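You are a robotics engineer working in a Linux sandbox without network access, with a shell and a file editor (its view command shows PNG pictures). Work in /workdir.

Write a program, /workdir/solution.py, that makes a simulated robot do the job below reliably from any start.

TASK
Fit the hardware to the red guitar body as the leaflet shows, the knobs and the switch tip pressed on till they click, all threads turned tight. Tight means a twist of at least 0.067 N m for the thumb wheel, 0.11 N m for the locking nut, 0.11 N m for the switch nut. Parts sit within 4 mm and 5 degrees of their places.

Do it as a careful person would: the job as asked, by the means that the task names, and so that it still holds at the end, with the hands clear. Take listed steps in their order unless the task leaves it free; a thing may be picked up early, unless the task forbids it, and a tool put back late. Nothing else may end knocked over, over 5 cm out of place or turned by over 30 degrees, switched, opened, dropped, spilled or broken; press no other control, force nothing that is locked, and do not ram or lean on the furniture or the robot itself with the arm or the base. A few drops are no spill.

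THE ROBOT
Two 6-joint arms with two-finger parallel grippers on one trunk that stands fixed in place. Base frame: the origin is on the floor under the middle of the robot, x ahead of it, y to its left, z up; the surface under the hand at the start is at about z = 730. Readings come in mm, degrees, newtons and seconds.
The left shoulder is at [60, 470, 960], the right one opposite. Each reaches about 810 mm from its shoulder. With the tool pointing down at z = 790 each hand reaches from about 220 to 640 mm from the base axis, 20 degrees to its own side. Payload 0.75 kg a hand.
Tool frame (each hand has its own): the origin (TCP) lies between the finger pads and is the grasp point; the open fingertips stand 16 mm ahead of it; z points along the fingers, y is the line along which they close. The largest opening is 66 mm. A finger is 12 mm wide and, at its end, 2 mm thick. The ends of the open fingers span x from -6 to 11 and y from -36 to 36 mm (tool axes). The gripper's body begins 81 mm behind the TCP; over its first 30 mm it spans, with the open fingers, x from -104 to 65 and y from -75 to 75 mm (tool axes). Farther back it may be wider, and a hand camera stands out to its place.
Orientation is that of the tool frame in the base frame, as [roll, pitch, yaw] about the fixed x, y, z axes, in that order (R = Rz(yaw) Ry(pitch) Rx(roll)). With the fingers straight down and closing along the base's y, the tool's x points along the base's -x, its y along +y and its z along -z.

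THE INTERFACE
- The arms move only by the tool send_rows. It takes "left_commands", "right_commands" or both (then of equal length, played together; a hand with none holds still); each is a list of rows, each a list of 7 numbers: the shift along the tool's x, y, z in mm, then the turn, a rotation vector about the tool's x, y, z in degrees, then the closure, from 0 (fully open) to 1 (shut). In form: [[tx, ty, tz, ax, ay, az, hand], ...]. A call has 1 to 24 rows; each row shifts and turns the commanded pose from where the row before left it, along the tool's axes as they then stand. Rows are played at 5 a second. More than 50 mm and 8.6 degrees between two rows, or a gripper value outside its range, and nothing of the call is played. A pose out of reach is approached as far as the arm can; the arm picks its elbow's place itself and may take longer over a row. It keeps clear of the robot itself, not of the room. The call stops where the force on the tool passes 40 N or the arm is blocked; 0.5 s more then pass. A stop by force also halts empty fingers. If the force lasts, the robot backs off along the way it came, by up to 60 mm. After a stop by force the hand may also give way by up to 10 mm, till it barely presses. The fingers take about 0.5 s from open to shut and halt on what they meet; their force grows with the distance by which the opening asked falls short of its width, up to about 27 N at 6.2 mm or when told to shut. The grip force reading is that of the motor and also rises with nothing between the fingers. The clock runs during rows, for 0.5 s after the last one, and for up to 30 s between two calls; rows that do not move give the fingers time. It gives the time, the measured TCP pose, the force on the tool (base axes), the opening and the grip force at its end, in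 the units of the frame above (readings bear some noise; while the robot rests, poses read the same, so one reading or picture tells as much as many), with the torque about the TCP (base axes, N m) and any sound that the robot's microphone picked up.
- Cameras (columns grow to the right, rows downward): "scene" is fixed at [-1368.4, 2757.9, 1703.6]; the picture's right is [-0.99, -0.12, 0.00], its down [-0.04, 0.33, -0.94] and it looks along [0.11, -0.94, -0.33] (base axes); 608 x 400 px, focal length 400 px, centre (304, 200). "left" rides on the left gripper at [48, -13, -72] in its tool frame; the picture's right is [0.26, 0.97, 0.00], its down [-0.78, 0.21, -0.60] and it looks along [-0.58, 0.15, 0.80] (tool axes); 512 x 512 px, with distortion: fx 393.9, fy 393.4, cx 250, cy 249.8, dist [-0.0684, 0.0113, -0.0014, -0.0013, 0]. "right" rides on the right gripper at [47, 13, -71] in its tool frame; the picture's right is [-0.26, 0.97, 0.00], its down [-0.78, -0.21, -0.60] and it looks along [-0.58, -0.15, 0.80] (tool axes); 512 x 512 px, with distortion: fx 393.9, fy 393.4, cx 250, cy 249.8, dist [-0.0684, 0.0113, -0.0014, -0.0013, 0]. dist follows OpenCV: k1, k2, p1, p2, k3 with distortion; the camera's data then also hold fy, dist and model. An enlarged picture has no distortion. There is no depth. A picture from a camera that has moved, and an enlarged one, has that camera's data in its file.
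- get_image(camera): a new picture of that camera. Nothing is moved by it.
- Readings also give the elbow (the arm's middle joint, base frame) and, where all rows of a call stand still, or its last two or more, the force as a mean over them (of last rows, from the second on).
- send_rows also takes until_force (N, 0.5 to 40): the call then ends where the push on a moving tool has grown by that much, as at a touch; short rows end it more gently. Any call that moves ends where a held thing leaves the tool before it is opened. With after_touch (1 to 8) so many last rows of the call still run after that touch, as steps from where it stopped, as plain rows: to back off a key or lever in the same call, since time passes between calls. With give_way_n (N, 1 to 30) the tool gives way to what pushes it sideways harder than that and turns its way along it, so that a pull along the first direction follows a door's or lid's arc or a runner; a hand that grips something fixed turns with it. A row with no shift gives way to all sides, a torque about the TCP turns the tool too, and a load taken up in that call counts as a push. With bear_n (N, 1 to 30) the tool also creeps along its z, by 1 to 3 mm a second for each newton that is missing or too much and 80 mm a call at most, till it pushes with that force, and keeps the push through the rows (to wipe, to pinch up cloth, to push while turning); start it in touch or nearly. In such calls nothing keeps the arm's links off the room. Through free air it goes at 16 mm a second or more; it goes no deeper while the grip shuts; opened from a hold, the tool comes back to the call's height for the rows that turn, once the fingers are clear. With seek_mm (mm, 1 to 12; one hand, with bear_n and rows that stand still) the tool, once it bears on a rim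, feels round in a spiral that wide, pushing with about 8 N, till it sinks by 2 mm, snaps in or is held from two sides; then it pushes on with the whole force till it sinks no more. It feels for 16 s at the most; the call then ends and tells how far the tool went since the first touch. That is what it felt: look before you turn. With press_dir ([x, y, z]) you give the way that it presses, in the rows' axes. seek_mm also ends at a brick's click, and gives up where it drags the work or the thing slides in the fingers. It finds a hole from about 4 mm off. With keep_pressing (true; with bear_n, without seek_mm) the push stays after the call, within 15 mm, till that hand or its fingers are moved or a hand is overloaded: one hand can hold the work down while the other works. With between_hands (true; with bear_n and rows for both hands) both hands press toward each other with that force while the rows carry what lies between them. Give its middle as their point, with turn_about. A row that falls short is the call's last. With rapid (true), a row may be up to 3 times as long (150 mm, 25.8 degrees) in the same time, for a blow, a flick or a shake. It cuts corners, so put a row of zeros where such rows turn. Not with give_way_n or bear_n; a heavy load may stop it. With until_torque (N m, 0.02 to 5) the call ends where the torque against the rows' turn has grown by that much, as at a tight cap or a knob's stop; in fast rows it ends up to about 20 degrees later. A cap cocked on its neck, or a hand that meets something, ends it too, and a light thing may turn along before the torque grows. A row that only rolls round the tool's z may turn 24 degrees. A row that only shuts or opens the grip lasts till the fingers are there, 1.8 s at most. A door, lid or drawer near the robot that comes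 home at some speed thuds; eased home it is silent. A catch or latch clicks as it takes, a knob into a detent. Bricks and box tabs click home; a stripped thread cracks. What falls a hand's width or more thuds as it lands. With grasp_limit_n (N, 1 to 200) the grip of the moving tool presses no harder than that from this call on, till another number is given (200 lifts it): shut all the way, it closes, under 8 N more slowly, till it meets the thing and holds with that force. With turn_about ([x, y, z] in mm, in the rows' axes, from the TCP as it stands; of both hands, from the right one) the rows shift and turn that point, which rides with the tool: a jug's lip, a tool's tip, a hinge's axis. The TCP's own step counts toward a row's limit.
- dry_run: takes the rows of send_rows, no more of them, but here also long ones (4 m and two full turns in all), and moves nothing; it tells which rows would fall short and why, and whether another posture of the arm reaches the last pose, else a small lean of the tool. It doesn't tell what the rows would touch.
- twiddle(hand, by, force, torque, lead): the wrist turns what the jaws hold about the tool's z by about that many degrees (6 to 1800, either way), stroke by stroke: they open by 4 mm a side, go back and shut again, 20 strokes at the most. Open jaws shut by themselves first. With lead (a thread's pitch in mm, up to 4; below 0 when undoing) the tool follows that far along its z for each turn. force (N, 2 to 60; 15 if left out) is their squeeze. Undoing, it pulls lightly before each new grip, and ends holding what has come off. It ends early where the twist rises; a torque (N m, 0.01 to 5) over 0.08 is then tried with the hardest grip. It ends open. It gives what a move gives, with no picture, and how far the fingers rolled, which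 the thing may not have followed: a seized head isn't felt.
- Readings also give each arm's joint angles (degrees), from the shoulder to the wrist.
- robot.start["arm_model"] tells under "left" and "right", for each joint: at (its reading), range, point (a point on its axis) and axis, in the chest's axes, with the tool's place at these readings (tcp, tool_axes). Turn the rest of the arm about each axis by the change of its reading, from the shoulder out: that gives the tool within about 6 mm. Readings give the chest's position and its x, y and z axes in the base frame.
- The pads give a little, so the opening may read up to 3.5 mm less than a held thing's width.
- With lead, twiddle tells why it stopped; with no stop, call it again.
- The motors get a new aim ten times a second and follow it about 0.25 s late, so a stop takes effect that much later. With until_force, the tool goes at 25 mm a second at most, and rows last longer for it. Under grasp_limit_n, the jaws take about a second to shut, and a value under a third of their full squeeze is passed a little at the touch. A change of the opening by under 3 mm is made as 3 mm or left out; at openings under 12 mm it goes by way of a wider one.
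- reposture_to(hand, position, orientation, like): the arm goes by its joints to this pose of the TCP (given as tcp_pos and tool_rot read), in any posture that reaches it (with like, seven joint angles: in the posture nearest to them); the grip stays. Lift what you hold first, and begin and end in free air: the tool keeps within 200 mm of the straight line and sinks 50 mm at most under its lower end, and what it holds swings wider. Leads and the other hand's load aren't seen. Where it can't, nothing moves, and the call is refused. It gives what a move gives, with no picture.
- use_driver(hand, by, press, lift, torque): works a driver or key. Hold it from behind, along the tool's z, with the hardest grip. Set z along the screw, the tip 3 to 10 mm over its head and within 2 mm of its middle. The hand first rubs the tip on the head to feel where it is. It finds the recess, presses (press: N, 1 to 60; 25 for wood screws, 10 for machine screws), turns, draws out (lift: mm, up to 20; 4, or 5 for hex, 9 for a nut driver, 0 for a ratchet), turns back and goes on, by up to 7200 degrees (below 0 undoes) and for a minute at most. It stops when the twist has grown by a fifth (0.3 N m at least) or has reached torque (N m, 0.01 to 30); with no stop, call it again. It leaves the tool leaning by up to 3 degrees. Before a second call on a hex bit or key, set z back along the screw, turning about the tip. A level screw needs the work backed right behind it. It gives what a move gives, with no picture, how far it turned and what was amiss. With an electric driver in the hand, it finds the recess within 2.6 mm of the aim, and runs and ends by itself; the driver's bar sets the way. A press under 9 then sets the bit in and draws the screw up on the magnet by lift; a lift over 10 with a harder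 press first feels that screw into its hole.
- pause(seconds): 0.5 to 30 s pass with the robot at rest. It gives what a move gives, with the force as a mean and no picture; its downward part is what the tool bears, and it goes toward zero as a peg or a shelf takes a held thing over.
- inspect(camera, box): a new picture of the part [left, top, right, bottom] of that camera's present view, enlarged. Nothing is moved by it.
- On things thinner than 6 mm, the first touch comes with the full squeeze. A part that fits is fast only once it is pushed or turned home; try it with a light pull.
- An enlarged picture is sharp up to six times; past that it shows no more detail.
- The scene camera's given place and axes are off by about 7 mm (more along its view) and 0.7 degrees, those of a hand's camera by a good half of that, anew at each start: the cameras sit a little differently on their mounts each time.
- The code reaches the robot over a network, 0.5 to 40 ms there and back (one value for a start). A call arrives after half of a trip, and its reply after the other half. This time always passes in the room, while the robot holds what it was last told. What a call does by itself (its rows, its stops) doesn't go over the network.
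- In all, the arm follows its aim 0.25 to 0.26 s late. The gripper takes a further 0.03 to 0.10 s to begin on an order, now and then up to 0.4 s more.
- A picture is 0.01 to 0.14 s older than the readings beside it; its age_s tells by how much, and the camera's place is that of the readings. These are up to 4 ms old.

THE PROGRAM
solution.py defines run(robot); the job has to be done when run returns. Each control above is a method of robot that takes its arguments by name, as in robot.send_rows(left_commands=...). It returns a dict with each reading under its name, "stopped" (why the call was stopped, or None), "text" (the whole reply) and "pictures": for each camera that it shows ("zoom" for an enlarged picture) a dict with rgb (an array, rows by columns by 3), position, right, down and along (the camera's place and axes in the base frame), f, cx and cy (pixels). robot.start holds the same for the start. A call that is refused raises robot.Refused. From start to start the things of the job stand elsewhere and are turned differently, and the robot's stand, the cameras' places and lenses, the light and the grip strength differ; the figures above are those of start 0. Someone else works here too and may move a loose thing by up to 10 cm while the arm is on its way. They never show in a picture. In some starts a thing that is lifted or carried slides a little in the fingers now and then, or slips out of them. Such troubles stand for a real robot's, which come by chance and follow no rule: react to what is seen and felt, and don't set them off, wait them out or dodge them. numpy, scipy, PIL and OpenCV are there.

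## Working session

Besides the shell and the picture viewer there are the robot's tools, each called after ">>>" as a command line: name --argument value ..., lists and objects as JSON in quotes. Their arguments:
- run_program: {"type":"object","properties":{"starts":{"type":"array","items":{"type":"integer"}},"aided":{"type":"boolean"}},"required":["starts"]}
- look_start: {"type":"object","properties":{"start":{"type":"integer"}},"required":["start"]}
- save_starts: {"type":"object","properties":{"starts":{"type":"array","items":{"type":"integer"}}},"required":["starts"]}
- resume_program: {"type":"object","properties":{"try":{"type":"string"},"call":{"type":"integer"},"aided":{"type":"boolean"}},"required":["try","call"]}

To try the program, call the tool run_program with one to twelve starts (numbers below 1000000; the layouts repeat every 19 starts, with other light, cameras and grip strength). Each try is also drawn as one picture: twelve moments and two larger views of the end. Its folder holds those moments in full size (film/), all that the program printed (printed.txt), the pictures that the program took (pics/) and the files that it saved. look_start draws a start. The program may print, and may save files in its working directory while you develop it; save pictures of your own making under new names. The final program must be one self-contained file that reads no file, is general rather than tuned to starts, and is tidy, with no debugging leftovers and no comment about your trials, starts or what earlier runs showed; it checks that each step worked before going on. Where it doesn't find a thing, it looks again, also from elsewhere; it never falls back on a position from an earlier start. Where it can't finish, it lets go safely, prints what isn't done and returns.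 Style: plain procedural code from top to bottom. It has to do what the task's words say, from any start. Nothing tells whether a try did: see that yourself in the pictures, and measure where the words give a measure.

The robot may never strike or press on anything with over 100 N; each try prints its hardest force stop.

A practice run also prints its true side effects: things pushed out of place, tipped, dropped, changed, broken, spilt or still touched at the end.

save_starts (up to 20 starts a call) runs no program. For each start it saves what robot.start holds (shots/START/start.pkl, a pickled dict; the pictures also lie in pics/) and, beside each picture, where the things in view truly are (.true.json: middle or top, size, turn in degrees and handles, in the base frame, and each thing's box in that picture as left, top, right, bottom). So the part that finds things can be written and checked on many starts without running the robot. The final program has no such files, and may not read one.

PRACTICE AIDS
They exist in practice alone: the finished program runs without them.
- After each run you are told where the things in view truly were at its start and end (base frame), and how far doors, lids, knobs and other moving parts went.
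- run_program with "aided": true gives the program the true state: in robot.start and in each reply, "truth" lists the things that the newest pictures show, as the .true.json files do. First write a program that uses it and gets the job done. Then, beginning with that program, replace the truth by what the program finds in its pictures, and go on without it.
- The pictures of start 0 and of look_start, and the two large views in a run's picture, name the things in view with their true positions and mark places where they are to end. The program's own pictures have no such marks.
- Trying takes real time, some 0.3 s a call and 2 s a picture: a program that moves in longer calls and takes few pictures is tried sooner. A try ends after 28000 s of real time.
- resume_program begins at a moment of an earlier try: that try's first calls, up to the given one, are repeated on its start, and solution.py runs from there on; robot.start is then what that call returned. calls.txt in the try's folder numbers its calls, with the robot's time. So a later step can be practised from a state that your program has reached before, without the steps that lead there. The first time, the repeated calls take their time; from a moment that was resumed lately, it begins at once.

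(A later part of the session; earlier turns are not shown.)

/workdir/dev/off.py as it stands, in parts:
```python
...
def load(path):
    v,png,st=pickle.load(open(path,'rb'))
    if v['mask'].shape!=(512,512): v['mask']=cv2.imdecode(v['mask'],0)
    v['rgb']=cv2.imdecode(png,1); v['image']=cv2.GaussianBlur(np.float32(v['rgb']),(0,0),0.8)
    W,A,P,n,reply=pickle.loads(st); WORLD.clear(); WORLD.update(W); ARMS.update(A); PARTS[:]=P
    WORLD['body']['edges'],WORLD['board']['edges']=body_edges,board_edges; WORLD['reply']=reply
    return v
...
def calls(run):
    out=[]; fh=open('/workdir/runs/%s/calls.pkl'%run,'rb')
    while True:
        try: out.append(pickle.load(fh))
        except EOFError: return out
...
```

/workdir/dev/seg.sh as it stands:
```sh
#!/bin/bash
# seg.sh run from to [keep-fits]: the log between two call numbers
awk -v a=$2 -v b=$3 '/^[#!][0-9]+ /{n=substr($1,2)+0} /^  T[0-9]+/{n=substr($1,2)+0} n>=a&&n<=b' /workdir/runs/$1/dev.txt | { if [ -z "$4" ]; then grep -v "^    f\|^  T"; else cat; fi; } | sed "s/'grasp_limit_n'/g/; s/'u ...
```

```bash
cd /workdir/dev; cat src/c_arm.py
```

```text
# ------------------------------------------------------------------ arm model

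# How far the readings may be off (degrees): five joint zeros, three sags, and the tool's own axes.
ERROR_SPREAD = np.array([0.6, 0.8, 0.8, 0.6, 0.8, 0.5, 0.5, 0.5, 0.3, 0.3, 4.0])
STIFFNESS = np.array([5.0, 5, 5, 2, 2, 2])  # of the joints, in N m per degree


def chain(hand, joints):
    """Tool pose, Jacobian (base axes, per degree) and axis points for six joint angles."""
    model = ARMS[hand]["model"]
    pose, axes, points = frame(np.eye(3), WORLD["chest"]), [], []
    for i, angle in zip((0, 1, 3, 4, 5, 6), joints):
        axis, point = np.array(model["axis"][i]) / norm(model["axis"][i]), np.array(model["point"][i])
        axes.append(pose[:3, :3] @ axis)
        points.append(apply(pose, point))
        turn = spin(axis * (angle - model["at"][i]))
        pose = pose @ frame(turn, point - turn @ point)
    pose = pose @ frame(np.array(model["tool_axes"]).T, model["tcp"])
    axes, points = np.array(axes), np.array(points)
    return pose, np.hstack([axes, np.radians(np.cross(axes, pose[:3, 3] - points))]).T, points


def read_joints(hand):
    return np.array(WORLD["reply"][hand + "_joint angles"])[[0, 1, 3, 4, 5, 6]]


def read_pose(hand):
    reply = WORLD["reply"]
    rotation = Rotation.from_euler("xyz", reply[hand + "_tool_rot"], degrees=True).as_matrix()
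    return frame(rotation, reply[hand + "_tcp_pos"])


def joints_for(hand, pose, near=None):
    joints = read_joints(hand) if near is None else near
    for _ in range(16):
        at, jacobian, _ = chain(hand, joints)
        miss = (difference(at, pose).reshape(2, 3) @ at[:3, :3].T).ravel()
        step = np.linalg.solve(jacobian.T @ jacobian + 0.01 * np.eye(6), jacobian.T @ miss)
        joints = joints + step * min(1, 20 / (np.abs(step).max() + 1e-9))
        if np.abs(step).max() < 0.005:
            break
    return joints


def error_basis(hand, joints):
    """What each of the arm's first eight errors does to the tool, in the tool's axes."""
    pose, jacobian, points = chain(hand, joints)
    jacobian = np.kron(np.eye(2), pose[:3, :3].T) @ jacobian
    out = norm(np.vstack([points, pose[:3, 3]])[:, :2] - SHOULDER[hand], axis=1)
    levers = [(out[4] - out[1]) / 500, (out[4] - out[2]) / 300, (out[6] - out[4]) / 200]
    return np.hstack([jacobian[:, :5], jacobian[:, [1, 2, 4]] * levers])


def correction(basis, errors):
    return nudge(np.eye(4), basis @ errors[:8]) @ frame(spin(errors[8:]), np.zeros(3))


def tool_pose(hand):
    """Where the tool truly is, as far as the pictures have shown."""
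    return read_pose(hand) @ correction(error_basis(hand, read_joints(hand)), ARMS[hand]["errors"])


def as_read(hand, pose):
    """The reading at which the tool truly stands at the pose."""
    read, joints = pose, None
    for _ in range(3):
        joints = joints_for(hand, read, joints)
        read = pose @ inv(correction(error_basis(hand, joints), ARMS[hand]["errors"]))
    return read


def stretch(hand, pose):
    """Distance from the shoulder to the wrist; the arm is straight at 606."""
    return norm(apply(pose, [0, 0, -200]) - [*SHOULDER[hand], 960])


def within_reach(hand, pose, most=592.0):
    while stretch(hand, pose) > most:
        inward = SHOULDER[hand] - apply(pose, [0, 0, -200])[:2]
        pose = shifted(pose, [*(2 * inward / norm(inward)), 0])
    return pose


def past_wall(pose):
    """How far the gripper would come nearer to the wall on the right than it may."""
    return max(0, WALL_Y - apply(pose, GRIPPER_CORNERS)[:, 1].min())


def outward(hand, point):
    """The yaw that points from the shoulder to the point."""
    d = np.asarray(point)[:2] - SHOULDER[hand]
    return np.degrees(np.arctan2(d[1], d[0]))


def facing(hand, point):
    """The yaw for an upright tool: outward, but near the robot straight ahead, where the gripper is slimmest."""
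    return outward(hand, point) * np.interp(point[0], [245, 280], [0, 1])


# ------------------------------------------------------------------ moving

def gripping(hand, part):
    return -3.5 < WORLD["reply"][hand + "_opening"] - KINDS[part["kind"]]["size"][1] < 1.5


def send(**arguments):
    """Sends rows and takes note of clicks and of parts that have left the fingers."""
    reply = WORLD["reply"] = WORLD["robot"].send_rows(**arguments)
    WORLD["clicks"] += any(sound in str(reply.get("heard")) for sound in ("snap", "click"))
    for hand, arm in ARMS.items():
        if arm["holds"] and not gripping(hand, arm["holds"]):
            arm["holds"]["pose"] = tool_pose(hand) @ arm["holds"]["in_tool"]
            arm["holds"] = None
    return reply


def forget_aim(hand):
    """After a stop the robot's command is the pose that it has come to."""
    ARMS[hand].update(aim=read_pose(hand), lag=np.zeros(6))


def line(start, end, step=40.0, turn=7.5):
    d = difference(start, end)
    count = max(1, int(np.ceil(max(norm(d[3:]) / step, norm(d[:3]) / turn))))
    return [nudge(start, d * i / count) for i in range(1, count + 1)]


def play(paths, **options):
    """Sends paths of equal length, one for each hand; tells whether they ran to their end."""
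    for first in range(0, len(next(iter(paths.values()))), 24):
        commands = {}
        for hand, path in paths.items():
            arm, rows = ARMS[hand], []
            for pose in path[first:first + 24]:
                d = difference(arm["aim"], pose).round(6)
                rows.append([*map(float, d[3:]), *map(float, d[:3]), float(1 - arm["opening"] / FULL_OPENING)])
                arm["aim"] = pose
            commands[hand + "_commands"] = rows
        reply = send(**commands, **options)
        if reply["stopped"] or any("out of reach" in key for key in reply):
            for hand in paths:
                forget_aim(hand)
            return False
    return True


def friction(hand, pose):
    """By how many degrees each joint's friction holds it back."""
    out = norm(pose[:2, 3] - SHOULDER[hand])
    return np.array([0.12, np.interp(out, [300, 480], [0.55, 0.78]), 0.35, 0.08, 0.18, 0.05])


def glide(hand, poses, step=40.0, free=True, **options):
    """Takes the tool in straight lines through true poses, with each joint's aim leading by its friction.

    Tells whether it came through without being held up.  A move through free air also teaches
    the steady part of the joints' lag.
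    """
    arm, path = ARMS[hand], [read_pose(hand)]
    for pose in poses:
        path += line(path[-1], as_read(hand, pose), step)
    joints = joints_for(hand, path[0])
    way = np.clip((joints_for(hand, arm["aim"]) - joints - arm["lag"]) / friction(hand, path[0]), -1, 1)
    aims = [arm["aim"]]
    for pose in path[1:]:
        before, joints = joints, joints_for(hand, pose, joints)
        way = np.clip(way + (joints - before) / 0.02, -1, 1)
        lead = arm["lag"] + way * friction(hand, pose)
        for at in ([before, joints] if len(aims) == 1 else [joints]):
            aims += line(aims[-1], chain(hand, at + lead)[0], 49, 8.4)
    done = play({hand: aims[1:] + aims[-1:]}, **options) and WORLD["reply"][hand + "_wrist_force"][2] < 9
    if done and free:
        gain = np.interp(norm((path[-1] - read_pose(hand))[:3, 3]), [1.2, 3], [0.3, 1])
        arm["lag"] = arm["lag"] + gain * (joints - joints_for(hand, read_pose(hand)))
        if norm((arm["aim"] - read_pose(hand))[:3, 3]) > 32:
            forget_aim(hand)
            return False
    return done


def set_opening(hand, opening, **options):
    ARMS[hand]["opening"] = float(np.clip(opening, 0, FULL_OPENING))
    play({hand: [ARMS[hand]["aim"]]}, **options)


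def lower(hand, pose, before=(), rise=24.0, **options):
    """Comes down on a pose, always in the same way, so that the joints' friction acts alike.

    With the wrist at the shoulder's height the elbow would stand still, so there it comes in at a slant.
    """
    yaw = outward(hand, pose[:3, 3])
    slant = np.interp(apply(pose, [0, 0, -200])[2], [970, 1030], [0.3, 0]) * unit(yaw) + [0, 0, 1]
    top = shifted(pose, rise * slant + 4 * unit(yaw + 90))
    way = [top, *(shifted(pose, share * rise * slant) for share in (0.65, 0.35, 0.15, 0.04))]
    return glide(hand, [*before, *(within_reach(hand, p, 601) for p in way), pose], **options)


def settle(hand, pose, tolerance, strokes=8):
    """Repeats the down stroke until the tool rests on the pose; asks for less as it goes."""
    for stroke in range(strokes):
        if not lower(hand, pose):
            return False
        miss = difference(pose, tool_pose(hand))
        allowed = tolerance * (1 + 0.15 * stroke)
        if norm(miss[3:5]) < allowed and abs(miss[5]) < 0.6 + allowed and norm(miss[:3]) < 1.5:
            return True
    return False


def travel(hand, pose, height=865.0):
    """Goes up, across and down to a pose."""
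    here = tool_pose(hand)
    way = []
    if norm(here[:2, 3] - pose[:2, 3]) > 30 or norm(difference(here, pose)[:3]) > 10:
        way = [within_reach(hand, raised(p, max(0, height - p[2, 3])), 598) for p in (here, raised(pose, 24))]
    return lower(hand, pose, way)


def rise(hand, height):
    """Lifts the tool straight up, gently at first."""
    here = tool_pose(hand)
    heights = [h for h in (1.5, 4, 8, 14, 22) if h < height] + [height]
    return glide(hand, [within_reach(hand, raised(here, h), 602) for h in heights], 20, free=height > 10)


def ease(hand, share=1.0):
    """Takes that share of the load off the joints where they stand."""
    arm = ARMS[hand]
    load = joints_for(hand, arm["aim"]) - joints_for(hand, read_pose(hand)) - arm["lag"]
    return play({hand: line(arm["aim"], chain(hand, joints_for(hand, arm["aim"]) - share * load)[0])})


def roll(hand, angle, rate=23.0, **options):
    """Turns the tool about its own z and nothing else."""
    count = int(np.ceil(abs(angle) / rate)) or 1
    aim = ARMS[hand]["aim"]
    return play({hand: [aim @ level(0, 0, 0, angle * i / count) for i in range(1, count + 1)]}, **options)


def park(hand):
    pose = pointing([290, 330 if hand == "left" else -350, 930], 0)
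    if norm((tool_pose(hand) - pose)[:3, 3]) > 40:
        travel(hand, pose)


# ------------------------------------------------------------------ looking

def cover(view, points):
    """Masks out the convex thing with these corners."""
    ahead = (points - view["camera"][:3, 3]) @ view["camera"][:3, 2] > 3
    pixels = np.int32(np.clip(project(view, view["camera"], points[ahead]), -5000, 5000))
    hull = cv2.convexHull(pixels)
    cv2.fillConvexPoly(view["mask"], hull, 1)
    cv2.polylines(view["mask"], [hull], True, 1, 6)


def look(hand, fingers_too=False):
    arm = ARMS[hand]
    picture = WORLD["robot"].get_image(camera=hand)["pictures"][hand]
    view = {key: picture[key] for key in ("f", "fy", "cx", "cy", "dist")}
    view.update(hand=hand, read=read_pose(hand), basis=error_basis(hand, read_joints(hand)),
                tool=tool_pose(hand), opening=WORLD["reply"][hand + "_opening"],
                image=cv2.GaussianBlur(np.float32(picture["rgb"]), (0, 0), 0.8),
                mask=np.zeros((512, 512), np.uint8))
    view["camera"] = view["tool"] @ arm["mount"]
    if not fingers_too:
        for side in (-1, 1):
            cover(view, apply(view["tool"], finger_corners(view["opening"], side)))
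    return view


def find_fingers(view):
    """The pose of the true camera mount's error, from the fingers' edges."""
    mount = ARMS[view["hand"]]["mount"]
    rows = moved(finger_edges(mount[:3, 3], view["opening"]), inv(mount))
    view = {**view, "camera": np.eye(4)}
    normals = edge_normals(view, np.eye(4), rows)[1]
    light = np.log(view["image"].max(-1) + 15)
    shifts = np.mgrid[-12:13, -12:13, -27:28:3].reshape(3, -1).T
    pixels = project(view, np.eye(4), rows[:, :3] + shifts[:, None])
    score = sum(np.clip(sample(light, pixels + gap * normals) - sample(light, pixels - gap * normals), 0, 0.7)
                for gap in (3, 6)).mean(1)
    guess = frame(np.eye(3), shifts[score.argmax()])
    return fit(view, lambda eye: rows, guess, [0.3, 0.3, 0.3, 20, 20, 20], (9, 6, 4, 3, 2, 2))


def calibrate_camera(hand):
    """Finds where the camera sits on the hand; tells whether the fingers were seen well."""
    information, pull, good = np.diag([11.0, 11, 11, 0.01, 0.01, 0.01]), np.zeros(6), 0
    for x, y in ((290, 330 if hand == "left" else 450), (260, 540), (380, 400)):
        travel(hand, pointing([x, np.copysign(y, SHOULDER[hand][1]), 940], 0))
        for opening in (34, 48, 66):
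            set_opening(hand, opening)
            found = find_fingers(look(hand, fingers_too=True))
            if found["share"] > 0.7:
                information = information + found["information"]
                pull += (found["information"] + np.diag([11.0, 11, 11, 0, 0, 0])) @ difference(np.eye(4), found["pose"])
                good += 1
        if good >= 2:
            ARMS[hand]["mount"] = ARMS[hand]["mount"] @ inv(nudge(np.eye(4), np.linalg.solve(information, pull)))
            return True
    return False


def calibrate_arms():
    """Fits the arms' errors and the big things' poses to all that has been seen of them."""
    sightings, stands = WORLD["sightings"], WORLD["stands"]
    count = len(ERROR_SPREAD)

    def unpack(x):
        errors = dict(zip(HANDS, x[:2 * count].reshape(2, count)))
        return errors, [nudge(s["pose"], d) for s, d in zip(stands, x[2 * count:].reshape(-1, 6))]

    def misses(x):
        errors, poses = unpack(x)
        out = [errors[hand] / ERROR_SPREAD for hand in HANDS]
        for stand, pose in zip(stands, poses):
            out.append([*(pose[:2, 2] / np.radians(stand["tilt"])), (pose[2, 3] - stand["z"]) / (5 * stand["tilt"])])
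        for s in sightings:
            seen = s["read"] @ correction(s["basis"], errors[s["hand"]]) @ s["in_tool"]
            out.append(s["weight"] @ difference(seen, poses[s["stand"]]))
        return np.concatenate(out)

    start = np.r_[ARMS["left"]["errors"], ARMS["right"]["errors"], np.zeros(6 * len(stands))]
    errors, poses = unpack(least_squares(misses, start, loss="soft_l1", f_scale=2, max_nfev=8).x)
    for hand in HANDS:
        ARMS[hand]["errors"] = errors[hand]
    for stand, pose in zip(stands, poses):
        stand["pose"] = pose


def stand_of(thing):
    return thing["pose"] if thing["stand"] is None else WORLD["stands"][thing["stand"]]["pose"]


def note_sighting(view, name, found, doubt):
    """Files a good view of the body or the board; a thing that has moved beyond doubt begins a new stand."""
    thing = WORLD[name]
    earlier = sum(sighting["hand"] == view["hand"] for sighting in WORLD["sightings"])
    if thing["stand"] is None or norm(difference(thing["pose"], found["pose"])[2:5] * [2, 1, 1]) > max(80 / 2 ** earlier, doubt):
        thing["stand"] = len(WORLD["stands"])
        WORLD["stands"].append({"pose": found["pose"], "z": thing["z"], "tilt": thing["tilt"]})
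    scatter = inv(found["information"] + 1e-4 * np.eye(6)) + np.diag([0.05] * 3 + [0.25] * 3) ** 2
    WORLD["sightings"].append({"hand": view["hand"], "read": view["read"], "basis": view["basis"],
                               "in_tool": inv(view["tool"]) @ found["pose"], "stand": thing["stand"],
                               "weight": np.linalg.cholesky(inv(scatter)).T})
    other = WORLD["board" if name == "body" else "body"]
    before = stand_of(other)
    calibrate_arms()
    thing["pose"], other["pose"] = stand_of(thing), stand_of(other) @ inv(before) @ other["pose"]


def viewpoint(hand, point, distance, yaw, lean=0.0):
    """A tool pose from which the point lies between the open fingers in the picture."""
    camera, ray = np.array([47, 0, -71]), np.array([-0.42, 0, 0.91])
    pose = pointing(point, yaw, lean) @ frame(np.eye(3), -camera - distance * ray)
    return within_reach(hand, shifted(pose, [0, past_wall(pose), 0]), 585)
```

```bash
cd /workdir/dev; cat sg.sh; ./sg.sh 056_start45 715 746 fits | cut -c1-220 | head -70; cat o13.py; cat o21.py
```

```text
#!/bin/bash
# sg.sh run from to [fits per view]: compact log with truth and the first fits
W=140 ./seg.sh $1 $2 $3 1 | awk -v k=${4:-2} '/^ f/{c++; if(c>k) next} !/^ f/{c=0} {print}' | sed 's/the commanded pose is now.*//; s/ calls [0-9-]* t=.*//' | cut -c1-${W:-105}
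#715 1061s r [372.9 -91.2 801.4] F[-1.4 -2.0 8.3] o37.6/20.7 
 down [ 1.35 0.7 -14.46] [-0.15 -0.28 57.3 ]
 T716 [372.0 -90.0 777.0] y-77.0 t1 |
 f0716 open_pickup 129 0.97 [-0.07 0.01 -0.03 -0.01 -0.03 0.01] [372.01 -92.92 764.74] 13.0
 in tool [ 8.23 -0.12 33.63] [ -9.11 0.21 -56.57]
= seat right open-coil pickup -> True
#717 1062s r [372.7 -91.8 802.6] F[-3.9 -4.7 -1.8] o37.6/20.9 
#718 1063s {g: 200} r [373.1 -91.7 802.9] F[-1.4 -2.3 -1.6] o50.5/0.0 
#719 1065s r [372.5 -91.5 848.4] F[0.4 0.2 -4.9] o50.5/0.0 
= fasten right open-coil pickup -> True
#720 1068s r [351.2 -106.8 866.6] F[0.3 0.5 2.7] o66.0/0.1 
 T721 [372.0 -90.0 777.0] y-77.0 t1 |
 f0721 body 246 0.84 [-0.07 0.13 0.17 0.37 -0.18 0.55] [361.07 -51.12 779.1 ] 13.2
 f0721 open_pickup 141 1.00 [-0.54 -0.41 -0.73 0.98 -0.01 -0.2 ] [372.32 -93.71 764.97] 12.5
 f0721 open_pickup 142 1.00 [-0.01 -0.01 -0.67 0.74 0.18 -0.01] [372.04 -93.58 765.16] 12.6
= in_place right open-coil pickup -> True
= install open-coil pickup -> True
== checkpoint i7 721
#722 1072s r [288.8 -344.8 930.2] F[0.8 0.5 3.7] o66.0/0.0 
#723 1075s l [362.6 338.7 928.7] F[1.9 0.1 3.4] o66.0/0.0 
 T724 [390.0 346.0 742.0] y-59.0 t0 |
 f0724 body 0 0.00 [0. 0. 0. 0. 0. 0.] [361.08 -51.12 778.54] 13.2
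 f0724 covered_pickup 0 0.00 [ 0. 0. 0. 0. 0. -0.] [ 392.45 -183.47 765.27] 13.2
 f0724 covered_pickup 156 0.96 [ 0. -0.65 -0.8 -0.33 0.47 0.9 ] [395.97 342.23 730.9 ] 31.2
 f0724 covered_pickup 156 0.79 [-0. -0.36 -0.81 0.16 0.92 0.67] [387.15 336.86 730.67] 31.2
 f0724 covered_pickup 156 0.79 [-0. -0.08 -0.87 -0.96 -0.08 0.45] [404.73 347.42 730.45] 31.1
 f0724 covered_pickup 156 0.65 [ 0. -0.01 -0.75 -0.67 0.71 0.29] [413.55 352.74 730.29] 31.2
 f0724 covered_pickup 156 0.64 [ 0. -0.4 -0.85 -0.06 0.13 0.67] [378.38 331.58 730.67] 31.2
 f0724 covered_pickup 156 0.53 [-0. -0.3 -0.94 0.49 0.59 0.5 ] [369.6 326.26 730.5 ] 31.1
= find_part covered pickup -> True
#725 1080s l [392.1 346.4 809.5] F[2.2 -0.8 1.4] o60.1/0.1 
 T726 [390.0 346.0 742.0] y-59.0 t0 |
 f0726 covered_pickup 156 0.95 [ 0.01 -0.05 -0.05 0.22 0.13 0. ] [396.09 342.45 730.9 ] 31.1
 f0726 covered_pickup 156 0.95 [ 0.01 -0.05 -0.05 0.22 0.13 0. ] [396.09 342.45 730.9 ] 31.1
 f0726 covered_pickup 150 0.82 [ 0.01 -0.02 -0.11 -0.02 0.14 0. ] [387.33 337.15 730.9 ] 31.1
 f0726 covered_pickup 156 1.00 [-0.32 0.08 -0.01 -0.18 -0.18 1.13] [395.91 341.97 732.03] 31.2
 f0726 covered_pickup 156 1.00 [-0.32 0.08 -0.01 -0.18 -0.18 1.13] [395.91 341.97 732.03] 31.2
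 f0726 covered_pickup 150 0.83 [-0.39 0.43 -0.06 -0.64 -0.25 1.45] [387. 336.5 732.35] 31.1
#727 1082s l [394.8 347.6 770.9] F[1.9 -0.7 4.0] o60.1/0.1 
 settle 3.0 True 1 [ 0.06 -0.21 -0.07 -0.23 -1.77 -1. ] [398. 344. 771.] 362
 T728 [390.0 346.0 742.0] y-59.0 t0 |
 f0728 covered_pickup 156 0.97 [-0.02 0.05 -0.01 0.01 0.3 -0. ] [395.76 342.24 732.03] 31.2
 f0728 covered_pickup 156 0.98 [-0.21 0.06 -0.04 0.11 0.28 -0.27] [395.86 342.27 731.76] 31.1
#729 1084s l [393.4 348.8 763.3] F[1.9 0.0 3.4] o60.1/0.0 
 settle 0.9 True 1 [ 0.25 0.25 -0.09 0.2 -0.26 -0.38] [398. 344. 764.] 361
 T730 [390.0 346.0 742.0] y-59.0 t0 |
 f0730 covered_pickup 156 0.92 [-0.02 0.07 0.11 -0.23 -0.06 -0. ] [395.6 342.07 732.03] 31.3
 f0730 covered_pickup 156 0.95 [-0.27 -0.01 0.05 0.01 -0.07 -0.47] [395.81 342.19 731.56] 31.2
#731 1085s l [393.0 348.9 763.2] F[-3.1 2.0 1.5] o60.1/0.0 
#732 1086s {g: 200} l [393.6 348.9 763.1] F[1.3 0.0 2.5] o37.6/21.0 
#733 1088s l [394.0 350.0 797.5] F[0.9 -0.1 -7.1] o37.6/21.3 
 T734 [391.0 347.0 777.0] y-58.0 t0 |
 f0734 covered_pickup 145 0.91 [-0.12 0.33 0.03 0.02 -0.06 -0.08] [396.18 342.57 766.5 ] 31.4
 in tool [ 3.13 -0.06 32.37] [ -0.17 -0.13 -57.3 ]
= pick left covered pickup -> True
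!735 1090s l [382.2 289.0 864.2] F[-0.1 -0.7 0.3] o0.0/16.4 row 5 (left hand): the held thing left the to
= put_down left covered pickup -> False
#736 1095s l [310.5 327.0 928.5] F[1.1 0.3 3.0] o65.7/0.1 
 T737 [337.0 405.0 742.0] y138.0 t180 |
 f0737 body 0 0.00 [0. 0. 0. 0. 0. 0.] [361.08 -51.12 778.54] 13.2
 f0737 covered_pickup 0 0.00 [ 0. 0. 0. 0. 0. -0.] [ 392.45 -183.47 765.27] 13.2
 f0737 covered_pickup 156 0.33 [-0.01 -0.05 0.04 -0.29 -0.51 0.62] [341.44 401.11 730.62] 48.0
 f0737 covered_pickup 156 0.31 [-0.01 0.06 0.13 2.02 -0.22 0.66] [333.77 392.52 730.66] 48.1
 f0737 covered_pickup 156 0.28 [-0.01 0.21 0.1 -1.63 0.05 0.31] [347.63 407.99 730.31] 48.1
 f0737 covered_pickup 156 0.21 [-0.01 0.09 0.14 -1.33 -0.38 0.26] [355.65 416.92 730.26] 48.1
 f0737 covered_pickup 155 0.24 [-0.01 -0.1 -0.06 1.43 0.38 0.5 ] [326.93 384.99 730.5 ] 47.9
 f0737 covered_pickup 156 0.17 [-0.01 0.13 0.15 0.42 0.07 0.18] [362.49 424.52 730.18] 48.2
#738 1099s l [337.6 334.9 929.5] F[1.2 -0.2 3.9] o65.7/0.0 
 T739 [337.0 405.0 742.0] y138.0 t180 |
 f0739 body 0 0.00 [0. 0. 0. 0. 0. 0.] [361.08 -51.12 778.54] 13.2
from off import *
import sys
def views(run, ns):
    ims=[]
    for n in ns:
        v=load('../runs/%s/v%04d.pkl'%(run,n)); im=np.ascontiguousarray(v['rgb'][:,:,::-1]); cv2.putText(im,'%s %d'%(run,n),(4,14),0,.5,(255,0,255),1); ims.append(im)
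    return ims
if __name__=='__main__':
    ims=[]
    for a in sys.argv[1:]:
        run,ns=a.split(':'); ims+=views(run,[int(n) for n in ns.split(',')])
    grid(ims,min(3,len(ims)))
from off import *
import sys
# zoom on a named thing: run:n,n:name
ims=[]
for a in sys.argv[1:]:
    run,ns,name=a.split(':')
    for n in ns.split(','):
        v=load('../runs/%s/v%04d.pkl'%(run,int(n)))
        T=[t for t in v['truth'] if name in t['name']]
        if not T: continue
        t=max(T,key=lambda t:t.get('tilt') or 0); p=np.array(t['centre'])
        c=project(v,v['camera'],p); h=int(min((max(t['size'])*0.5+16)*394/norm(p-v['camera'][:3,3]),255)); c=np.clip(c,h,512-h).astype(int)
        im=cv2.resize(v['rgb'][c[1]-h:c[1]+h,c[0]-h:c[0]+h,::-1],(384,384),interpolation=cv2.INTER_CUBIC); cv2.putText(im,'%s %s t%s'%(run[4:],n,t.get('tilt')),(4,14),0,.5,(255,0,255),1); ims.append(im)
grid(ims,min(4,len(ims)))
```

```bash
cd /workdir/dev; cat summ.py | head -40; ./sg.sh 056_start55 292 365 1 | head -130
```

```text
import sys,glob,re
short={'thumb wheel':'whl','bridge':'brg','tailpiece':'tail','locking nut':'lnut','open-coil pickup':'opu','covered pickup':'cpu','switch washer':'wsh','pickup ring':'ring','switch nut':'snut','volume knob':'vol','tone knob':'tone','switch tip':'tip'}
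for d in sorted(glob.glob('../runs/%s*'%sys.argv[1])):
    out=[]; ev=[]; i=0
    for l in open(d+'/dev.txt'):
        if l.startswith('== checkpoint i'): i=int(l.split()[2][1:])
        if l.startswith('!'):
            n=l.split()[0][1:]
            t='F' if 'passed its limit' in l else 'B' if 'blocked' in l else 'SLIP' if 'left the tool' in l else 'R' if 'out of reach' in l else None
            m=re.search(r"'heard': '([^']*)'",l)
            if m and m.group(1)!='snap': t=(t or '')+'<'+m.group(1)+'>'
            if t is None and not m and 'head pan' not in l: t='?'
            if t: ev.append(t+n)
        m=re.match(r'= (\w+) (.*?) ?-> (\w+) calls (\d+)-(\d+)',l)
        if m:
            f,a,r,c0,c1=m.groups()
            if f=='install':
                if ev or r!='True': out.append('%d:%s%s[%s]'%(i,short[a],'' if r=='True' else ' FAIL',' '.join(ev[:16])+(' +%d'%(len(ev)-16) if len(ev)>16 else '')))
                ev=[]
            elif f=='draw_body_near' and r=='True':
                if ev: out.append('prep[%s]'%' '.join(ev))
                ev=[]
            elif r=='False' or (f=='find_again' and 'checkpoint' and i>0) or f=='press_from_above' or (f=='find_part' and i not in (2,3,6,7)): ev.append('%s%s%s'%({'find_again':'again','press_from_above':'press','find_part':'find'}.get(f,f),'-' if r=='False' else '+',c1))
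    print(d[8:],' '.join(out),ev or '')
#292 464s r [346.0 58.9 801.7] F[1.8 1.8 2.1] o35.0/0.0 
 settle 3.0 True 1 [-0.09 0.08 -0.17 1.28 0.04 0.7 ] [347. 68. 804.] 570
 T293 [343.0 64.0 784.0] y-36.0 t1 |
 f0293 bridge 100 0.92 [ 0.01 -0.06 0.1 -0.48 -0.1 -0. ] [346.71 67.16 778.55] 54.3
#294 467s r [347.2 60.3 795.0] F[0.8 1.5 2.4] o35.0/0.0 
 settle 0.9 True 1 [ 0.08 -0.22 0.06 -0.42 0.12 -0.63] [348. 68. 796.] 570
 T295 [343.0 64.0 784.0] y-36.0 t1 |
 f0295 bridge 100 0.75 [ 0.01 -0.01 -0.25 -0.71 0.15 -0. ] [346.86 67.33 777.24] 54.3
#296 467s r [347.2 60.3 794.4] F[1.0 1.9 1.1] o35.0/0.1 
#297 468s {g: 200} r [352.0 57.8 793.4] F[4.7 5.2 2.4] o12.0/22.9 
#298 470s r [351.4 56.9 823.4] F[0.3 2.9 -5.5] o12.0/22.9 
 T299 [347.0 60.0 815.0] y-36.0 t1 |
 f0299 bridge 77 0.87 [ 0.04 -2.17 -0.34 0.71 0. -0.02] [351.29 64.22 807.14] 54.2
 in tool [ 4.82 0.01 17.27] [ -9.99 -0.22 -56.42]
= pick right bridge -> True
!300 474s r [358.9 -55.5 902.1] F[-2.8 -5.5 -1.1] o0.0/18.0 row 12 the held thing left the tool; 
= seat right bridge -> False
#301 478s r [302.3 -133.7 973.8] F[-0.6 1.0 3.1] o66.0/0.0 
 T302 [348.0 -22.0 787.0] y42.0 t92 |
 f0302 body 315 0.90 [-0.02 0.04 0.15 0.53 -0.29 -0.16] [361.35 -49.97 777.77] 9.4
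#303 482s r [307.8 -112.2 970.0] F[-0.5 0.5 3.7] o66.0/0.1 
 T304 [348.0 -22.0 787.0] y42.0 t92 |
 f0304 body 283 0.80 [-0.05 0.08 -0. -0.54 0.14 0.27] [360.78 -49.92 778.19] 9.4
#305 487s r [320.4 -120.6 973.3] F[0.1 -0.6 3.3] o66.0/0.1 
 T306 [348.0 -22.0 787.0] y42.0 t92 |
 f0306 body 194 0.92 [-0.06 0.01 0.01 0.46 -0.33 -0.42] [361.31 -50.17 777.5 ] 9.4
#307 491s r [361.6 -104.1 948.0] F[-0.7 0.6 3.6] o66.0/0.1 
 T308 [348.0 -22.0 787.0] y42.0 t92 |
 f0308 body 168 0.80 [-0.13 0.04 -0.1 -0.34 -0.29 0.4 ] [361.01 -50.51 778.32] 9.3
#309 495s r [244.2 -180.3 980.8] F[-0.2 -0.6 2.2] o66.0/0.0 
 T310 [348.0 -22.0 787.0] y42.0 t92 |
 f0310 body 320 0.96 [-0.06 0.12 0.14 -0.02 0.6 -0.11] [360.9 -49.92 777.81] 9.4
= find_part bridge -> False
#311 498s r [302.1 -133.0 973.0] F[0.5 1.4 2.4] o66.0/0.1 
 T312 [348.0 -22.0 787.0] y42.0 t92 |
 f0312 body 315 0.89 [ 0.01 0.07 -0.04 0.29 0.22 0.11] [361.14 -49.66 778.04] 9.4
= find_part tipped bridge -> True
#313 503s r [284.8 -355.8 930.2] F[1.0 1.3 3.0] o66.0/0.2 
#314 507s l [326.4 -25.7 861.0] F[0.4 -0.5 2.4] o25.2/0.1 
 T315 [348.0 -22.0 787.0] y42.0 t92 |
 f0315 <l 60 0.90 [ 0. -0.01 -1.31 1.1 -1.12 0. ] [352.84 -17.22 777.96] 16.4
= top_side left tipped bridge -> -1
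#316 509s l [352.0 -19.5 848.4] F[1.4 -2.4 3.1] o34.0/0.1 
 T317 [348.0 -22.0 787.0] y42.0 t92 |
 f0317 <l 60 0.82 [-0. 0. -0.03 3.36 -0.18 -0. ] [356.11 -16.44 777.96] 16.4
#318 512s l [355.1 -18.8 806.9] F[2.4 -2.9 2.3] o34.0/0.1 
 settle 3.0 True 1 [-0.01 -0.08 -0.06 -1.71 -0.31 -0.44] [357. -16. 808.] 572
 T319 [348.0 -22.0 787.0] y42.0 t92 |
 f0319 <l 57 0.77 [ 0. -0.01 0.37 1.41 -0.22 -0. ] [355.75 -17.07 780.18] 16.7
#320 514s l [352.8 -19.4 800.1] F[1.9 -1.4 3.5] o34.0/0.2 
#321 516s l [356.0 -17.3 799.6] F[0.6 -1.8 3.2] o34.0/0.0 
#322 518s l [354.7 -20.4 800.1] F[1.1 -1.0 1.6] o34.0/0.1 
#323 520s l [353.4 -17.6 796.2] F[3.1 -4.0 2.3] o34.0/0.0 
#324 522s l [356.4 -18.3 802.1] F[0.1 1.6 1.7] o34.0/0.0 
#325 524s l [355.2 -20.5 800.0] F[1.1 -1.8 2.4] o34.0/0.0 
#326 527s l [354.7 -19.4 800.2] F[1.1 -2.6 3.0] o34.0/0.0 
 settle 0.9 True 7 [-0.21 -0.06 0. 0.23 -0.61 -0.76] [359. -16. 801.] 572
 T327 [348.0 -22.0 787.0] y42.0 t92 |
 f0327 <l 60 0.72 [-0. -0.01 0. 0.05 0.1 -0. ] [355.77 -16.96 780.18] 16.7
#328 528s l [354.5 -19.2 799.7] F[3.0 -5.3 1.6] o34.0/0.1 
#329 528s {g: 200} l [354.3 -19.3 799.5] F[2.7 -5.8 2.2] o11.4/23.1 
#330 531s l [353.1 -19.8 830.3] F[-0.7 0.4 -4.5] o11.4/23.6 
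 T331 [346.0 -21.0 817.0] y45.0 t92 |
 f0331 <l 58 0.71 [0.01 0.99 0.15 0.18 1.29 0.01] [354.33 -16.38 810.96] 16.8
 in tool [ 6.4 0.62 18.15] [ 0.64 0.19 -57.3 ]
= pick left tipped bridge -> True
#332 534s l [340.2 75.2 831.8] F[2.1 -2.1 2.0] o11.4/22.6 
 T333 [343.0 64.0 823.0] y-50.0 t46 |
 f0333 <l 47 0.91 [ 0.01 -0.62 -0.08 -0.45 -0.12 -0. ] [347.48 65.64 821.46] 36.1
 in tool [ 6.85 0.5 18.16] [ 1.25 0.18 -57.29]
 f0333 body 53 0.98 [-0.02 -0.19 0.22 0.11 0.2 1.67] [361.18 -49.45 779.6 ] 9.6
#334 537s l [341.7 72.8 800.1] F[2.4 -2.3 2.4] o11.4/22.8 
 over [ 7.29 113.08 10.33] [-17.81 36.51 40.42]
#335 538s l [341.5 72.6 797.7] F[1.5 -0.8 2.5] o11.4/22.6 
#336 539s l [341.5 72.6 797.2] F[0.9 -1.4 3.8] o11.2/22.5 
#337 540s l [342.0 72.6 795.7] F[-0.1 0.8 4.8] o11.2/22.5 
#338 540s l [342.4 72.0 795.5] F[-0.8 1.9 9.5] o11.2/23.0 
 down [ 7.98 112.01 5.97] [-18.09 37. 39.84]
#339 541s l [342.3 71.7 795.6] F[1.3 -2.4 -1.9] o11.2/22.7 
#340 542s l [342.9 71.3 796.5] F[1.7 -0.9 -0.8] o18.4/0.1 
#341 544s l [328.3 93.0 802.8] F[2.7 -5.2 -5.5] o18.4/0.1 
#342 547s l [329.0 93.1 849.9] F[-0.5 -0.4 -5.5] o18.4/0.1 
= roll_over left tipped bridge -> None
!343 548s l [322.7 124.1 875.0] F[3.5 -4.3 -2.6] o18.4/0.1 {'left hand out of reach approached as far as 
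#344 553s r [287.3 -60.8 950.5] F[0.6 0.1 3.3] o66.0/0.1 
 T345 [341.0 67.0 784.0] y-54.0 t1 |
 f0345 body 209 0.96 [-0. 0.05 -0.26 -0.31 -0.45 -0.09] [360.99 -49.94 777.83] 9.3
= find_part bridge -> True
= set_upright bridge -> True
!346 554s l [322.4 126.8 874.7] F[3.8 -6.1 -3.1] o18.4/0.1 {'left hand out of reach approached as far as 
#347 558s r [353.3 58.8 849.7] F[-1.9 -7.7 7.5] o34.8/0.0 
 T348 [341.0 67.0 784.0] y-54.0 t1 |
 f0348 bridge 65 1.00 [ 0. 0. 0.16 0.76 0.04 -0. ] [345.92 70.45 778.05] 36.9
#349 560s r [358.4 71.2 830.9] F[4.5 3.4 24.4] o34.8/0.0 
 settle 3.0 False 1 [ -1.69 -3.24 2.17 -21.26 -0.41 -24.65] [346. 71. 804.] 573
#350 562s r [353.3 69.9 860.9] F[2.6 2.6 -6.6] o34.8/0.0 
= pick right bridge -> False
!351 564s l [321.7 131.2 875.1] F[2.8 -4.1 -0.4] o18.4/0.1 {'left hand out of reach approached as far as 
#352 567s r [280.3 -52.8 956.0] F[0.1 0.2 3.0] o66.0/0.0 
 T353 [341.0 67.0 784.0] y-54.0 t1 |
 f0353 body 186 0.95 [-0.05 -0.01 -0.04 -0.37 -0.08 0.28] [360.63 -50.08 778.19] 9.3
= find_part bridge -> True
!354 568s l [321.2 133.3 876.1] F[2.6 -4.3 -1.6] o18.4/0.0 {'left hand out of reach approached as far as 
#355 572s r [349.8 61.0 850.0] F[0.4 -0.6 5.2] o34.8/0.1 
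 T356 [341.0 67.0 784.0] y-54.0 t1 |
 f0356 bridge 67 1.00 [ 0. -0. 0.11 1.04 -0.19 -0. ] [346.08 70.48 778.09] 36.9
#357 574s r [352.5 74.2 829.7] F[3.5 5.6 23.1] o34.8/0.1 
 settle 3.0 False 1 [ -2.12 -2.95 1.75 -17.96 5.65 -24.16] [346. 71. 804.] 573
#358 577s r [347.7 71.4 860.1] F[1.8 2.5 -5.7] o34.8/0.1 
= pick right bridge -> False
!359 578s l [320.4 138.1 872.8] F[4.2 -3.7 -3.1] o18.4/0.0 {'left hand out of reach approached as far as 
#360 581s r [283.4 -51.7 956.8] F[-0.5 0.5 3.3] o66.0/0.0 
 T361 [341.0 67.0 784.0] y-54.0 t1 |
 f0361 body 188 0.95 [-0.01 -0.03 0.05 0.19 0.29 0.1 ] [360.77 -49.76 778.02] 9.4
= find_part bridge -> True
!362 583s l [320.9 139.2 875.4] F[2.7 -3.3 -1.1] o18.4/0.0 {'left hand out of reach approached as far as 
#363 586s r [346.4 60.4 841.8] F[-3.3 -7.7 1.9] o34.8/0.0 
 T364 [341.0 67.0 784.0] y-54.0 t1 |
 f0364 bridge 74 1.00 [ 0. 0.01 -0.15 1.14 -0.25 -0. ] [346.21 70.8 778.09] 36.8
#365 588s r [348.7 64.3 805.4] F[1.4 1.5 2.4] o34.8/0.0 
```

```bash
cd /workdir/dev; python3 - <<'EOF'
from off import *
C=load('../runs/056_start55/calls.pkl')
print(type(C),len(C))
c=C[342]; print(type(c), c[0] if isinstance(c,tuple) else list(c)[:30])
EOF
grep -n "^!343" ../runs/056_start55/dev.txt | cut -c1-700; cat src/z_dev.py | head -60
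```

```text
729:!343 548s   l [322.7, 124.1, 875.0] F[3.5, -4.3, -2.6] Mz-0.08 o18.4/0.1  {'left hand out of reach, approached as far as the arm can': "row 4 (row 4: the arm can't take that pose from this posture; short by 12.0 mm and 4.0 degrees)"}


# ================================================================== development only
import pickle, os, sys, time, traceback
np.set_printoptions(precision=2, suppress=True, linewidth=220)
DEV = {"n": 0, "k": 0, "log": None, "part": None, "depth": 0}
def dlog(*a):
    if DEV["log"] is None: DEV["log"] = open("dev.txt", "w")
    print(*a, file=DEV["log"]); DEV["log"].flush()
class Spy:
    def __init__(self, robot): self.r = robot; self.start = robot.start; self.Refused = robot.Refused
    def __getattr__(self, name):
        def f(**kw):
            r = getattr(self.r, name)(**kw); DEV["n"] += 1
            if "time_s" in r and "right_tcp_pos" in r:
                with open("calls.pkl", "ab") as fh: pickle.dump((DEV["n"], name, kw, {k: v for k, v in r.items() if k not in ("pictures", "truth")}), fh)
                hs = [h for h in HANDS if h + "_commands" in kw or kw.get("hand") == h] or ["right"]
                ex = {k: v for k, v in r.items() if not (k.startswith(("left_", "right_", "chest")) or k in ("text", "pictures", "truth", "stopped", "time_s", "stops so far", "head pan, tilt") or k.startswith("stopped") or "allow a turn" in k)}
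                odd = ex or (r["stopped"] and "until_torque" not in kw)
                dlog("%s%d %.0fs" % ("!" if odd else "#", DEV["n"], r["time_s"]), name if name != "send_rows" else "", {k: v for k, v in kw.items() if "commands" not in k} or "",
                     *["%s %s F%s Mz%s o%s/%s" % (h[0], r[h + "_tcp_pos"], r[h + "_wrist_force"], r[h + "_moment"][2], r[h + "_opening"], r[h + "_finger_force"]) for h in hs], r["stopped"] or "", ex or "")
            if "pictures" in r and name == "get_image": DEV["rgb"] = r["pictures"][kw["camera"]]["rgb"]
            if "truth" in r: DEV["truth"] = r["truth"]
            return r
        return f
_look, _fit, _begin, _push_down, _check_hold, _run = look, fit, begin, push_down, check_hold, run
def begin(robot): _begin(Spy(robot))
def truths():
    ts = DEV.get("truth") or []; return ts["things"] if isinstance(ts, dict) else ts
def look(*a, **k):
    DEV["truth"] = None; v = _look(*a, **k); v["id"] = DEV["n"]
    pickle.dump(({**{k: x for k, x in v.items() if k not in ("image", "mask")}, "mask": cv2.imencode(".png", v["mask"])[1], "truth": truths()}, cv2.imencode(".jpg", DEV["rgb"], [1, 96, cv2.IMWRITE_JPEG_SAMPLING_FACTOR, cv2.IMWRITE_JPEG_SAMPLING_FACTOR_444])[1], state()), open("v%04d.pkl" % DEV["n"], "wb"))
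    if DEV["part"]: dlog("  T%d" % DEV["n"], *["%s y%s t%s |" % (t["centre"], t.get("yaw"), t.get("tilt")) for t in truths() if t["name"].endswith(DEV["part"]["kind"])])
    return v
def fit(view, model, guess, spread, *a):
    f = _fit(view, model, guess, spread, *a)
    dlog("    f%04d" % view.get("id", 0), model.__name__[:-6], f["count"], "%.2f" % f["share"], difference(guess, f["pose"]), f["pose"][:3, 3], "%.1f" % heading(f["pose"]))
    return f
def push_down(hand, *a):
    p = ARMS[hand]["holds"]
    if p: show("over", inv(place_of(p, 0)) @ tool_pose(hand) @ p["in_tool"])
    r = _push_down(hand, *a)
    if p: show("down", inv(place_of(p, 0)) @ tool_pose(hand) @ p["in_tool"])
    return r
_settle = settle
def settle(hand, pose, tolerance, *a):
    n = DEV["n"]; r = _settle(hand, pose, tolerance, *a); dlog("      settle", tolerance, r, DEV["n"] - n, difference(pose, tool_pose(hand)), pose[:3, 3].round(), "%.0f" % stretch(hand, pose)); return r
_regrip = regrip
def regrip(hand, part, *a):
    b = WORLD["body"]["pose"]; r = _regrip(hand, part, *a); dlog("      regrip", r, "%.0f" % part["turned"], (WORLD["body"]["pose"] - b)[:2, 3], (inv(tool_pose(hand)) @ seated_pose(part))[:3, 3]); return r
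def check_hold(view, part):
    r = _check_hold(view, part); show("in tool", part["in_tool"]); return r
def traced(name):
    f = globals()[name]
    def g(*a, **k):
        if name == "install": DEV["part"] = a[0]; checkpoint("i%d" % [p is a[0] for p in PARTS].index(True))
        t = time.process_time(); n = DEV["n"]; r = f(*a, **k)
        dlog("=", name, *[x["kind"] if isinstance(x, dict) else x for x in a if isinstance(x, (str, dict))], "->", r, "calls %d-%d" % (n, DEV["n"]), "t=%.0f" % WORLD["reply"]["time_s"], "cpu %.1f" % (time.process_time() - t))
        if name in ("survey", "find_again"): T = WORLD[a[-1].split()[0]]["pose"]; dlog("      ", T[:3, 3], "%.1f" % heading(T), T[:2, 2] * 57.3, len(WORLD["stands"]))
        return rTraceback (most recent call last):
  File "<stdin>", line 2, in <module>
  File "/workdir/dev/off.py", line 7, in load
    v,png,st=pickle.load(open(path,'rb'))
    ^^^^^^^^
ValueError: too many values to unpack (expected 3)
```

```bash
cd /workdir/dev; sed -n 1,40p off.py | cut -c1-200; python3 - <<'EOF'
from off import *
C=calls('056_start55')
C=C if isinstance(C,dict) else {c[0]:c for c in C}
for n in (314,316,329,332,334,338,341,342,343,346,351,354,362,397,409,508):
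    if n in C:
        r=C[n][-1]; print(n,r['left_joint angles'],r['left_tcp_pos'],r['left_tool_rot'])
import pickle
s=pickle.load(open('../shots/0/start.pkl','rb')) if __import__('os').path.exists('../shots/0/start.pkl') else None
if s: print(s['arm_model']['left']['range'],s['arm_model']['right']['range'])
EOF
```

```text
# offline helpers: load the sources and a saved view
import glob,pickle,cv2,numpy as np
src="".join(open(f).read() for f in sorted(glob.glob('/workdir/dev/src/[a-y]_*.py')))
dlog=print; exec(src)
np.set_printoptions(precision=2,suppress=True,linewidth=200)
def load(path):
    v,png,st=pickle.load(open(path,'rb'))
    if v['mask'].shape!=(512,512): v['mask']=cv2.imdecode(v['mask'],0)
    v['rgb']=cv2.imdecode(png,1); v['image']=cv2.GaussianBlur(np.float32(v['rgb']),(0,0),0.8)
    W,A,P,n,reply=pickle.loads(st); WORLD.clear(); WORLD.update(W); ARMS.update(A); PARTS[:]=P
    WORLD['body']['edges'],WORLD['board']['edges']=body_edges,board_edges; WORLD['reply']=reply
    return v
def draw(view,model,pose,scale=1,box=None):
    C=inv(pose)@view['camera']; E=model(C[:3,3]); E=E[in_sight(view,C,E[:,:3])]
    im=np.ascontiguousarray(view['rgb'][:,:,::-1]); x0=y0=0
    if box is not None: x0,y0,x1,y1=box; im=im[y0:y1,x0:x1]
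    im=cv2.resize(im,None,fx=scale,fy=scale,interpolation=cv2.INTER_CUBIC)
    if len(E):
        u,n=edge_normals(view,C,E); d,ok=nearest_edges(view,E,u,n,2); ok&=np.abs(d)<1.2
        for q,k in zip((u-[x0,y0]+.5)*scale-.5,ok): cv2.circle(im,(int(q[0]*16),int(q[1]*16)),16,(0,220,0) if k else (255,0,255),-1,cv2.LINE_AA,4)
    return im
def calls(run):
    out=[]; fh=open('/workdir/runs/%s/calls.pkl'%run,'rb')
    while True:
        try: out.append(pickle.load(fh))
        except EOFError: return out
def plot(x,y,title='',c=None,lines=False,size=(400,300)):
    im=np.full((size[1],size[0],3),255,np.uint8); x,y=np.asarray(x,float),np.asarray(y,float)
    lo=np.array([x.min(),y.min()]); sp=np.array([np.ptp(x),np.ptp(y)])+1e-9
    f=lambda a,b:(int(35+(a-lo[0])/sp[0]*(size[0]-45)),int(size[1]-20-(b-lo[1])/sp[1]*(size[1]-40)))
    for k in (0,1):
        st=10**np.floor(np.log10(sp[k]/3)); st*=1 if sp[k]/st<8 else 2 if sp[k]/st<16 else 5
        for t in np.arange(np.ceil(lo[k]/st),(lo[k]+sp[k])/st)*st:
            p=f(t,lo[1]) if k==0 else f(lo[0],t); q=f(t,lo[1]+sp[1]) if k==0 else f(lo[0]+sp[0],t)
            cv2.line(im,p,q,(220,)*3); cv2.putText(im,'%g'%round(t,4),(p[0]-8,p[1]+14) if k==0 else (1,p[1]+4),0,.35,(0,0,0))
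    c=np.arange(len(x)) if c is None else np.asarray(c,float); col=cv2.applyColorMap(np.uint8(255*(c-c.min())/(np.ptp(c)+1e-9))[:,None],cv2.COLORMAP_JET)[:,0]
    for i in range(len(x)):
        cv2.circle(im,f(x[i],y[i]),2,tuple(map(int,col[i])),-1)
        if lines and i: cv2.line(im,f(x[i-1],y[i-1]),f(x[i],y[i]),(150,)*3)
    cv2.putText(im,title,(40,13),0,.45,(0,0,0)); return im
314 [62.3, 49.7, 0.0, 49.5, -1.4, 81.0, 84.8] [326.4, -25.7, 861.0] [179.7, 1.4, -157.7]
316 [59.5, 52.8, 0.0, 46.1, -0.9, 81.5, 80.2] [352.0, -19.5, 848.4] [179.5, 0.9, -159.4]
329 [59.3, 56.4, 0.0, 48.4, -1.0, 75.7, 80.2] [354.3, -19.3, 799.5] [179.3, 0.9, -159.4]
332 [54.3, 21.9, 0.0, 122.3, -5.3, -9.6, 98.1] [340.2, 75.2, 831.8] [-134.8, -2.7, -142.8]
334 [54.1, 27.6, 0.0, 121.5, -5.6, -14.2, 97.8] [341.7, 72.8, 800.1] [-135.0, -2.6, -143.4]
338 [54.1, 28.6, 0.0, 121.7, -4.9, -16.2, 97.4] [342.4, 72.0, 795.5] [-134.2, -2.9, -143.2]
341 [54.2, 25.0, 0.0, 127.9, -2.6, -19.6, 95.1] [328.3, 93.0, 802.8] [-133.4, -2.5, -143.0]
342 [54.2, 16.6, 0.0, 127.9, -3.2, -11.5, 95.9] [329.0, 93.1, 849.9] [-133.1, -2.4, -142.8]
343 [51.9, 8.3, 0.0, 131.0, -39.0, -2.9, 125.9] [322.7, 124.1, 875.0] [-137.0, 0.8, -145.4]
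346 [51.5, 8.1, 0.0, 131.0, -59.1, -2.8, 144.7] [322.4, 126.8, 874.7] [-137.6, 1.1, -146.3]
351 [50.9, 7.4, 0.0, 131.4, -80.4, -3.1, 164.6] [321.7, 131.2, 875.1] [-138.2, 1.5, -147.1]
354 [50.7, 7.0, 0.0, 131.6, -87.8, -3.2, 171.1] [321.2, 133.3, 876.1] [-138.4, 2.0, -147.7]
362 [49.9, 6.4, 0.0, 132.4, -92.1, -3.8, 174.1] [320.9, 139.2, 875.4] [-138.9, 2.5, -148.4]
397 [47.8, 6.2, 0.0, 132.8, -93.7, -5.2, 172.7] [327.6, 148.1, 874.8] [-139.1, 3.2, -149.4]
409 [30.9, 12.9, 0.0, 122.2, -122.9, -15.3, 175.9] [425.8, 199.7, 869.9] [-143.6, 13.0, -158.7]
508 [35.1, 28.1, 0.0, 80.8, -175.5, -69.8, 175.2] [446.5, 179.8, 900.5] [-175.8, 1.7, 141.7]
[[-175.0, 175.0], [-104.0, 70.0], [0.0, 0.0], [2.0, 178.0], [-175.0, 175.0], [-105.0, 126.0], [-175.0, 175.0]] [[-175.0, 175.0], [-104.0, 70.0], [0.0, 0.0], [2.0, 178.0], [-175.0, 175.0], [-105.0, 126.0], [-175.0, 175.0]]
```

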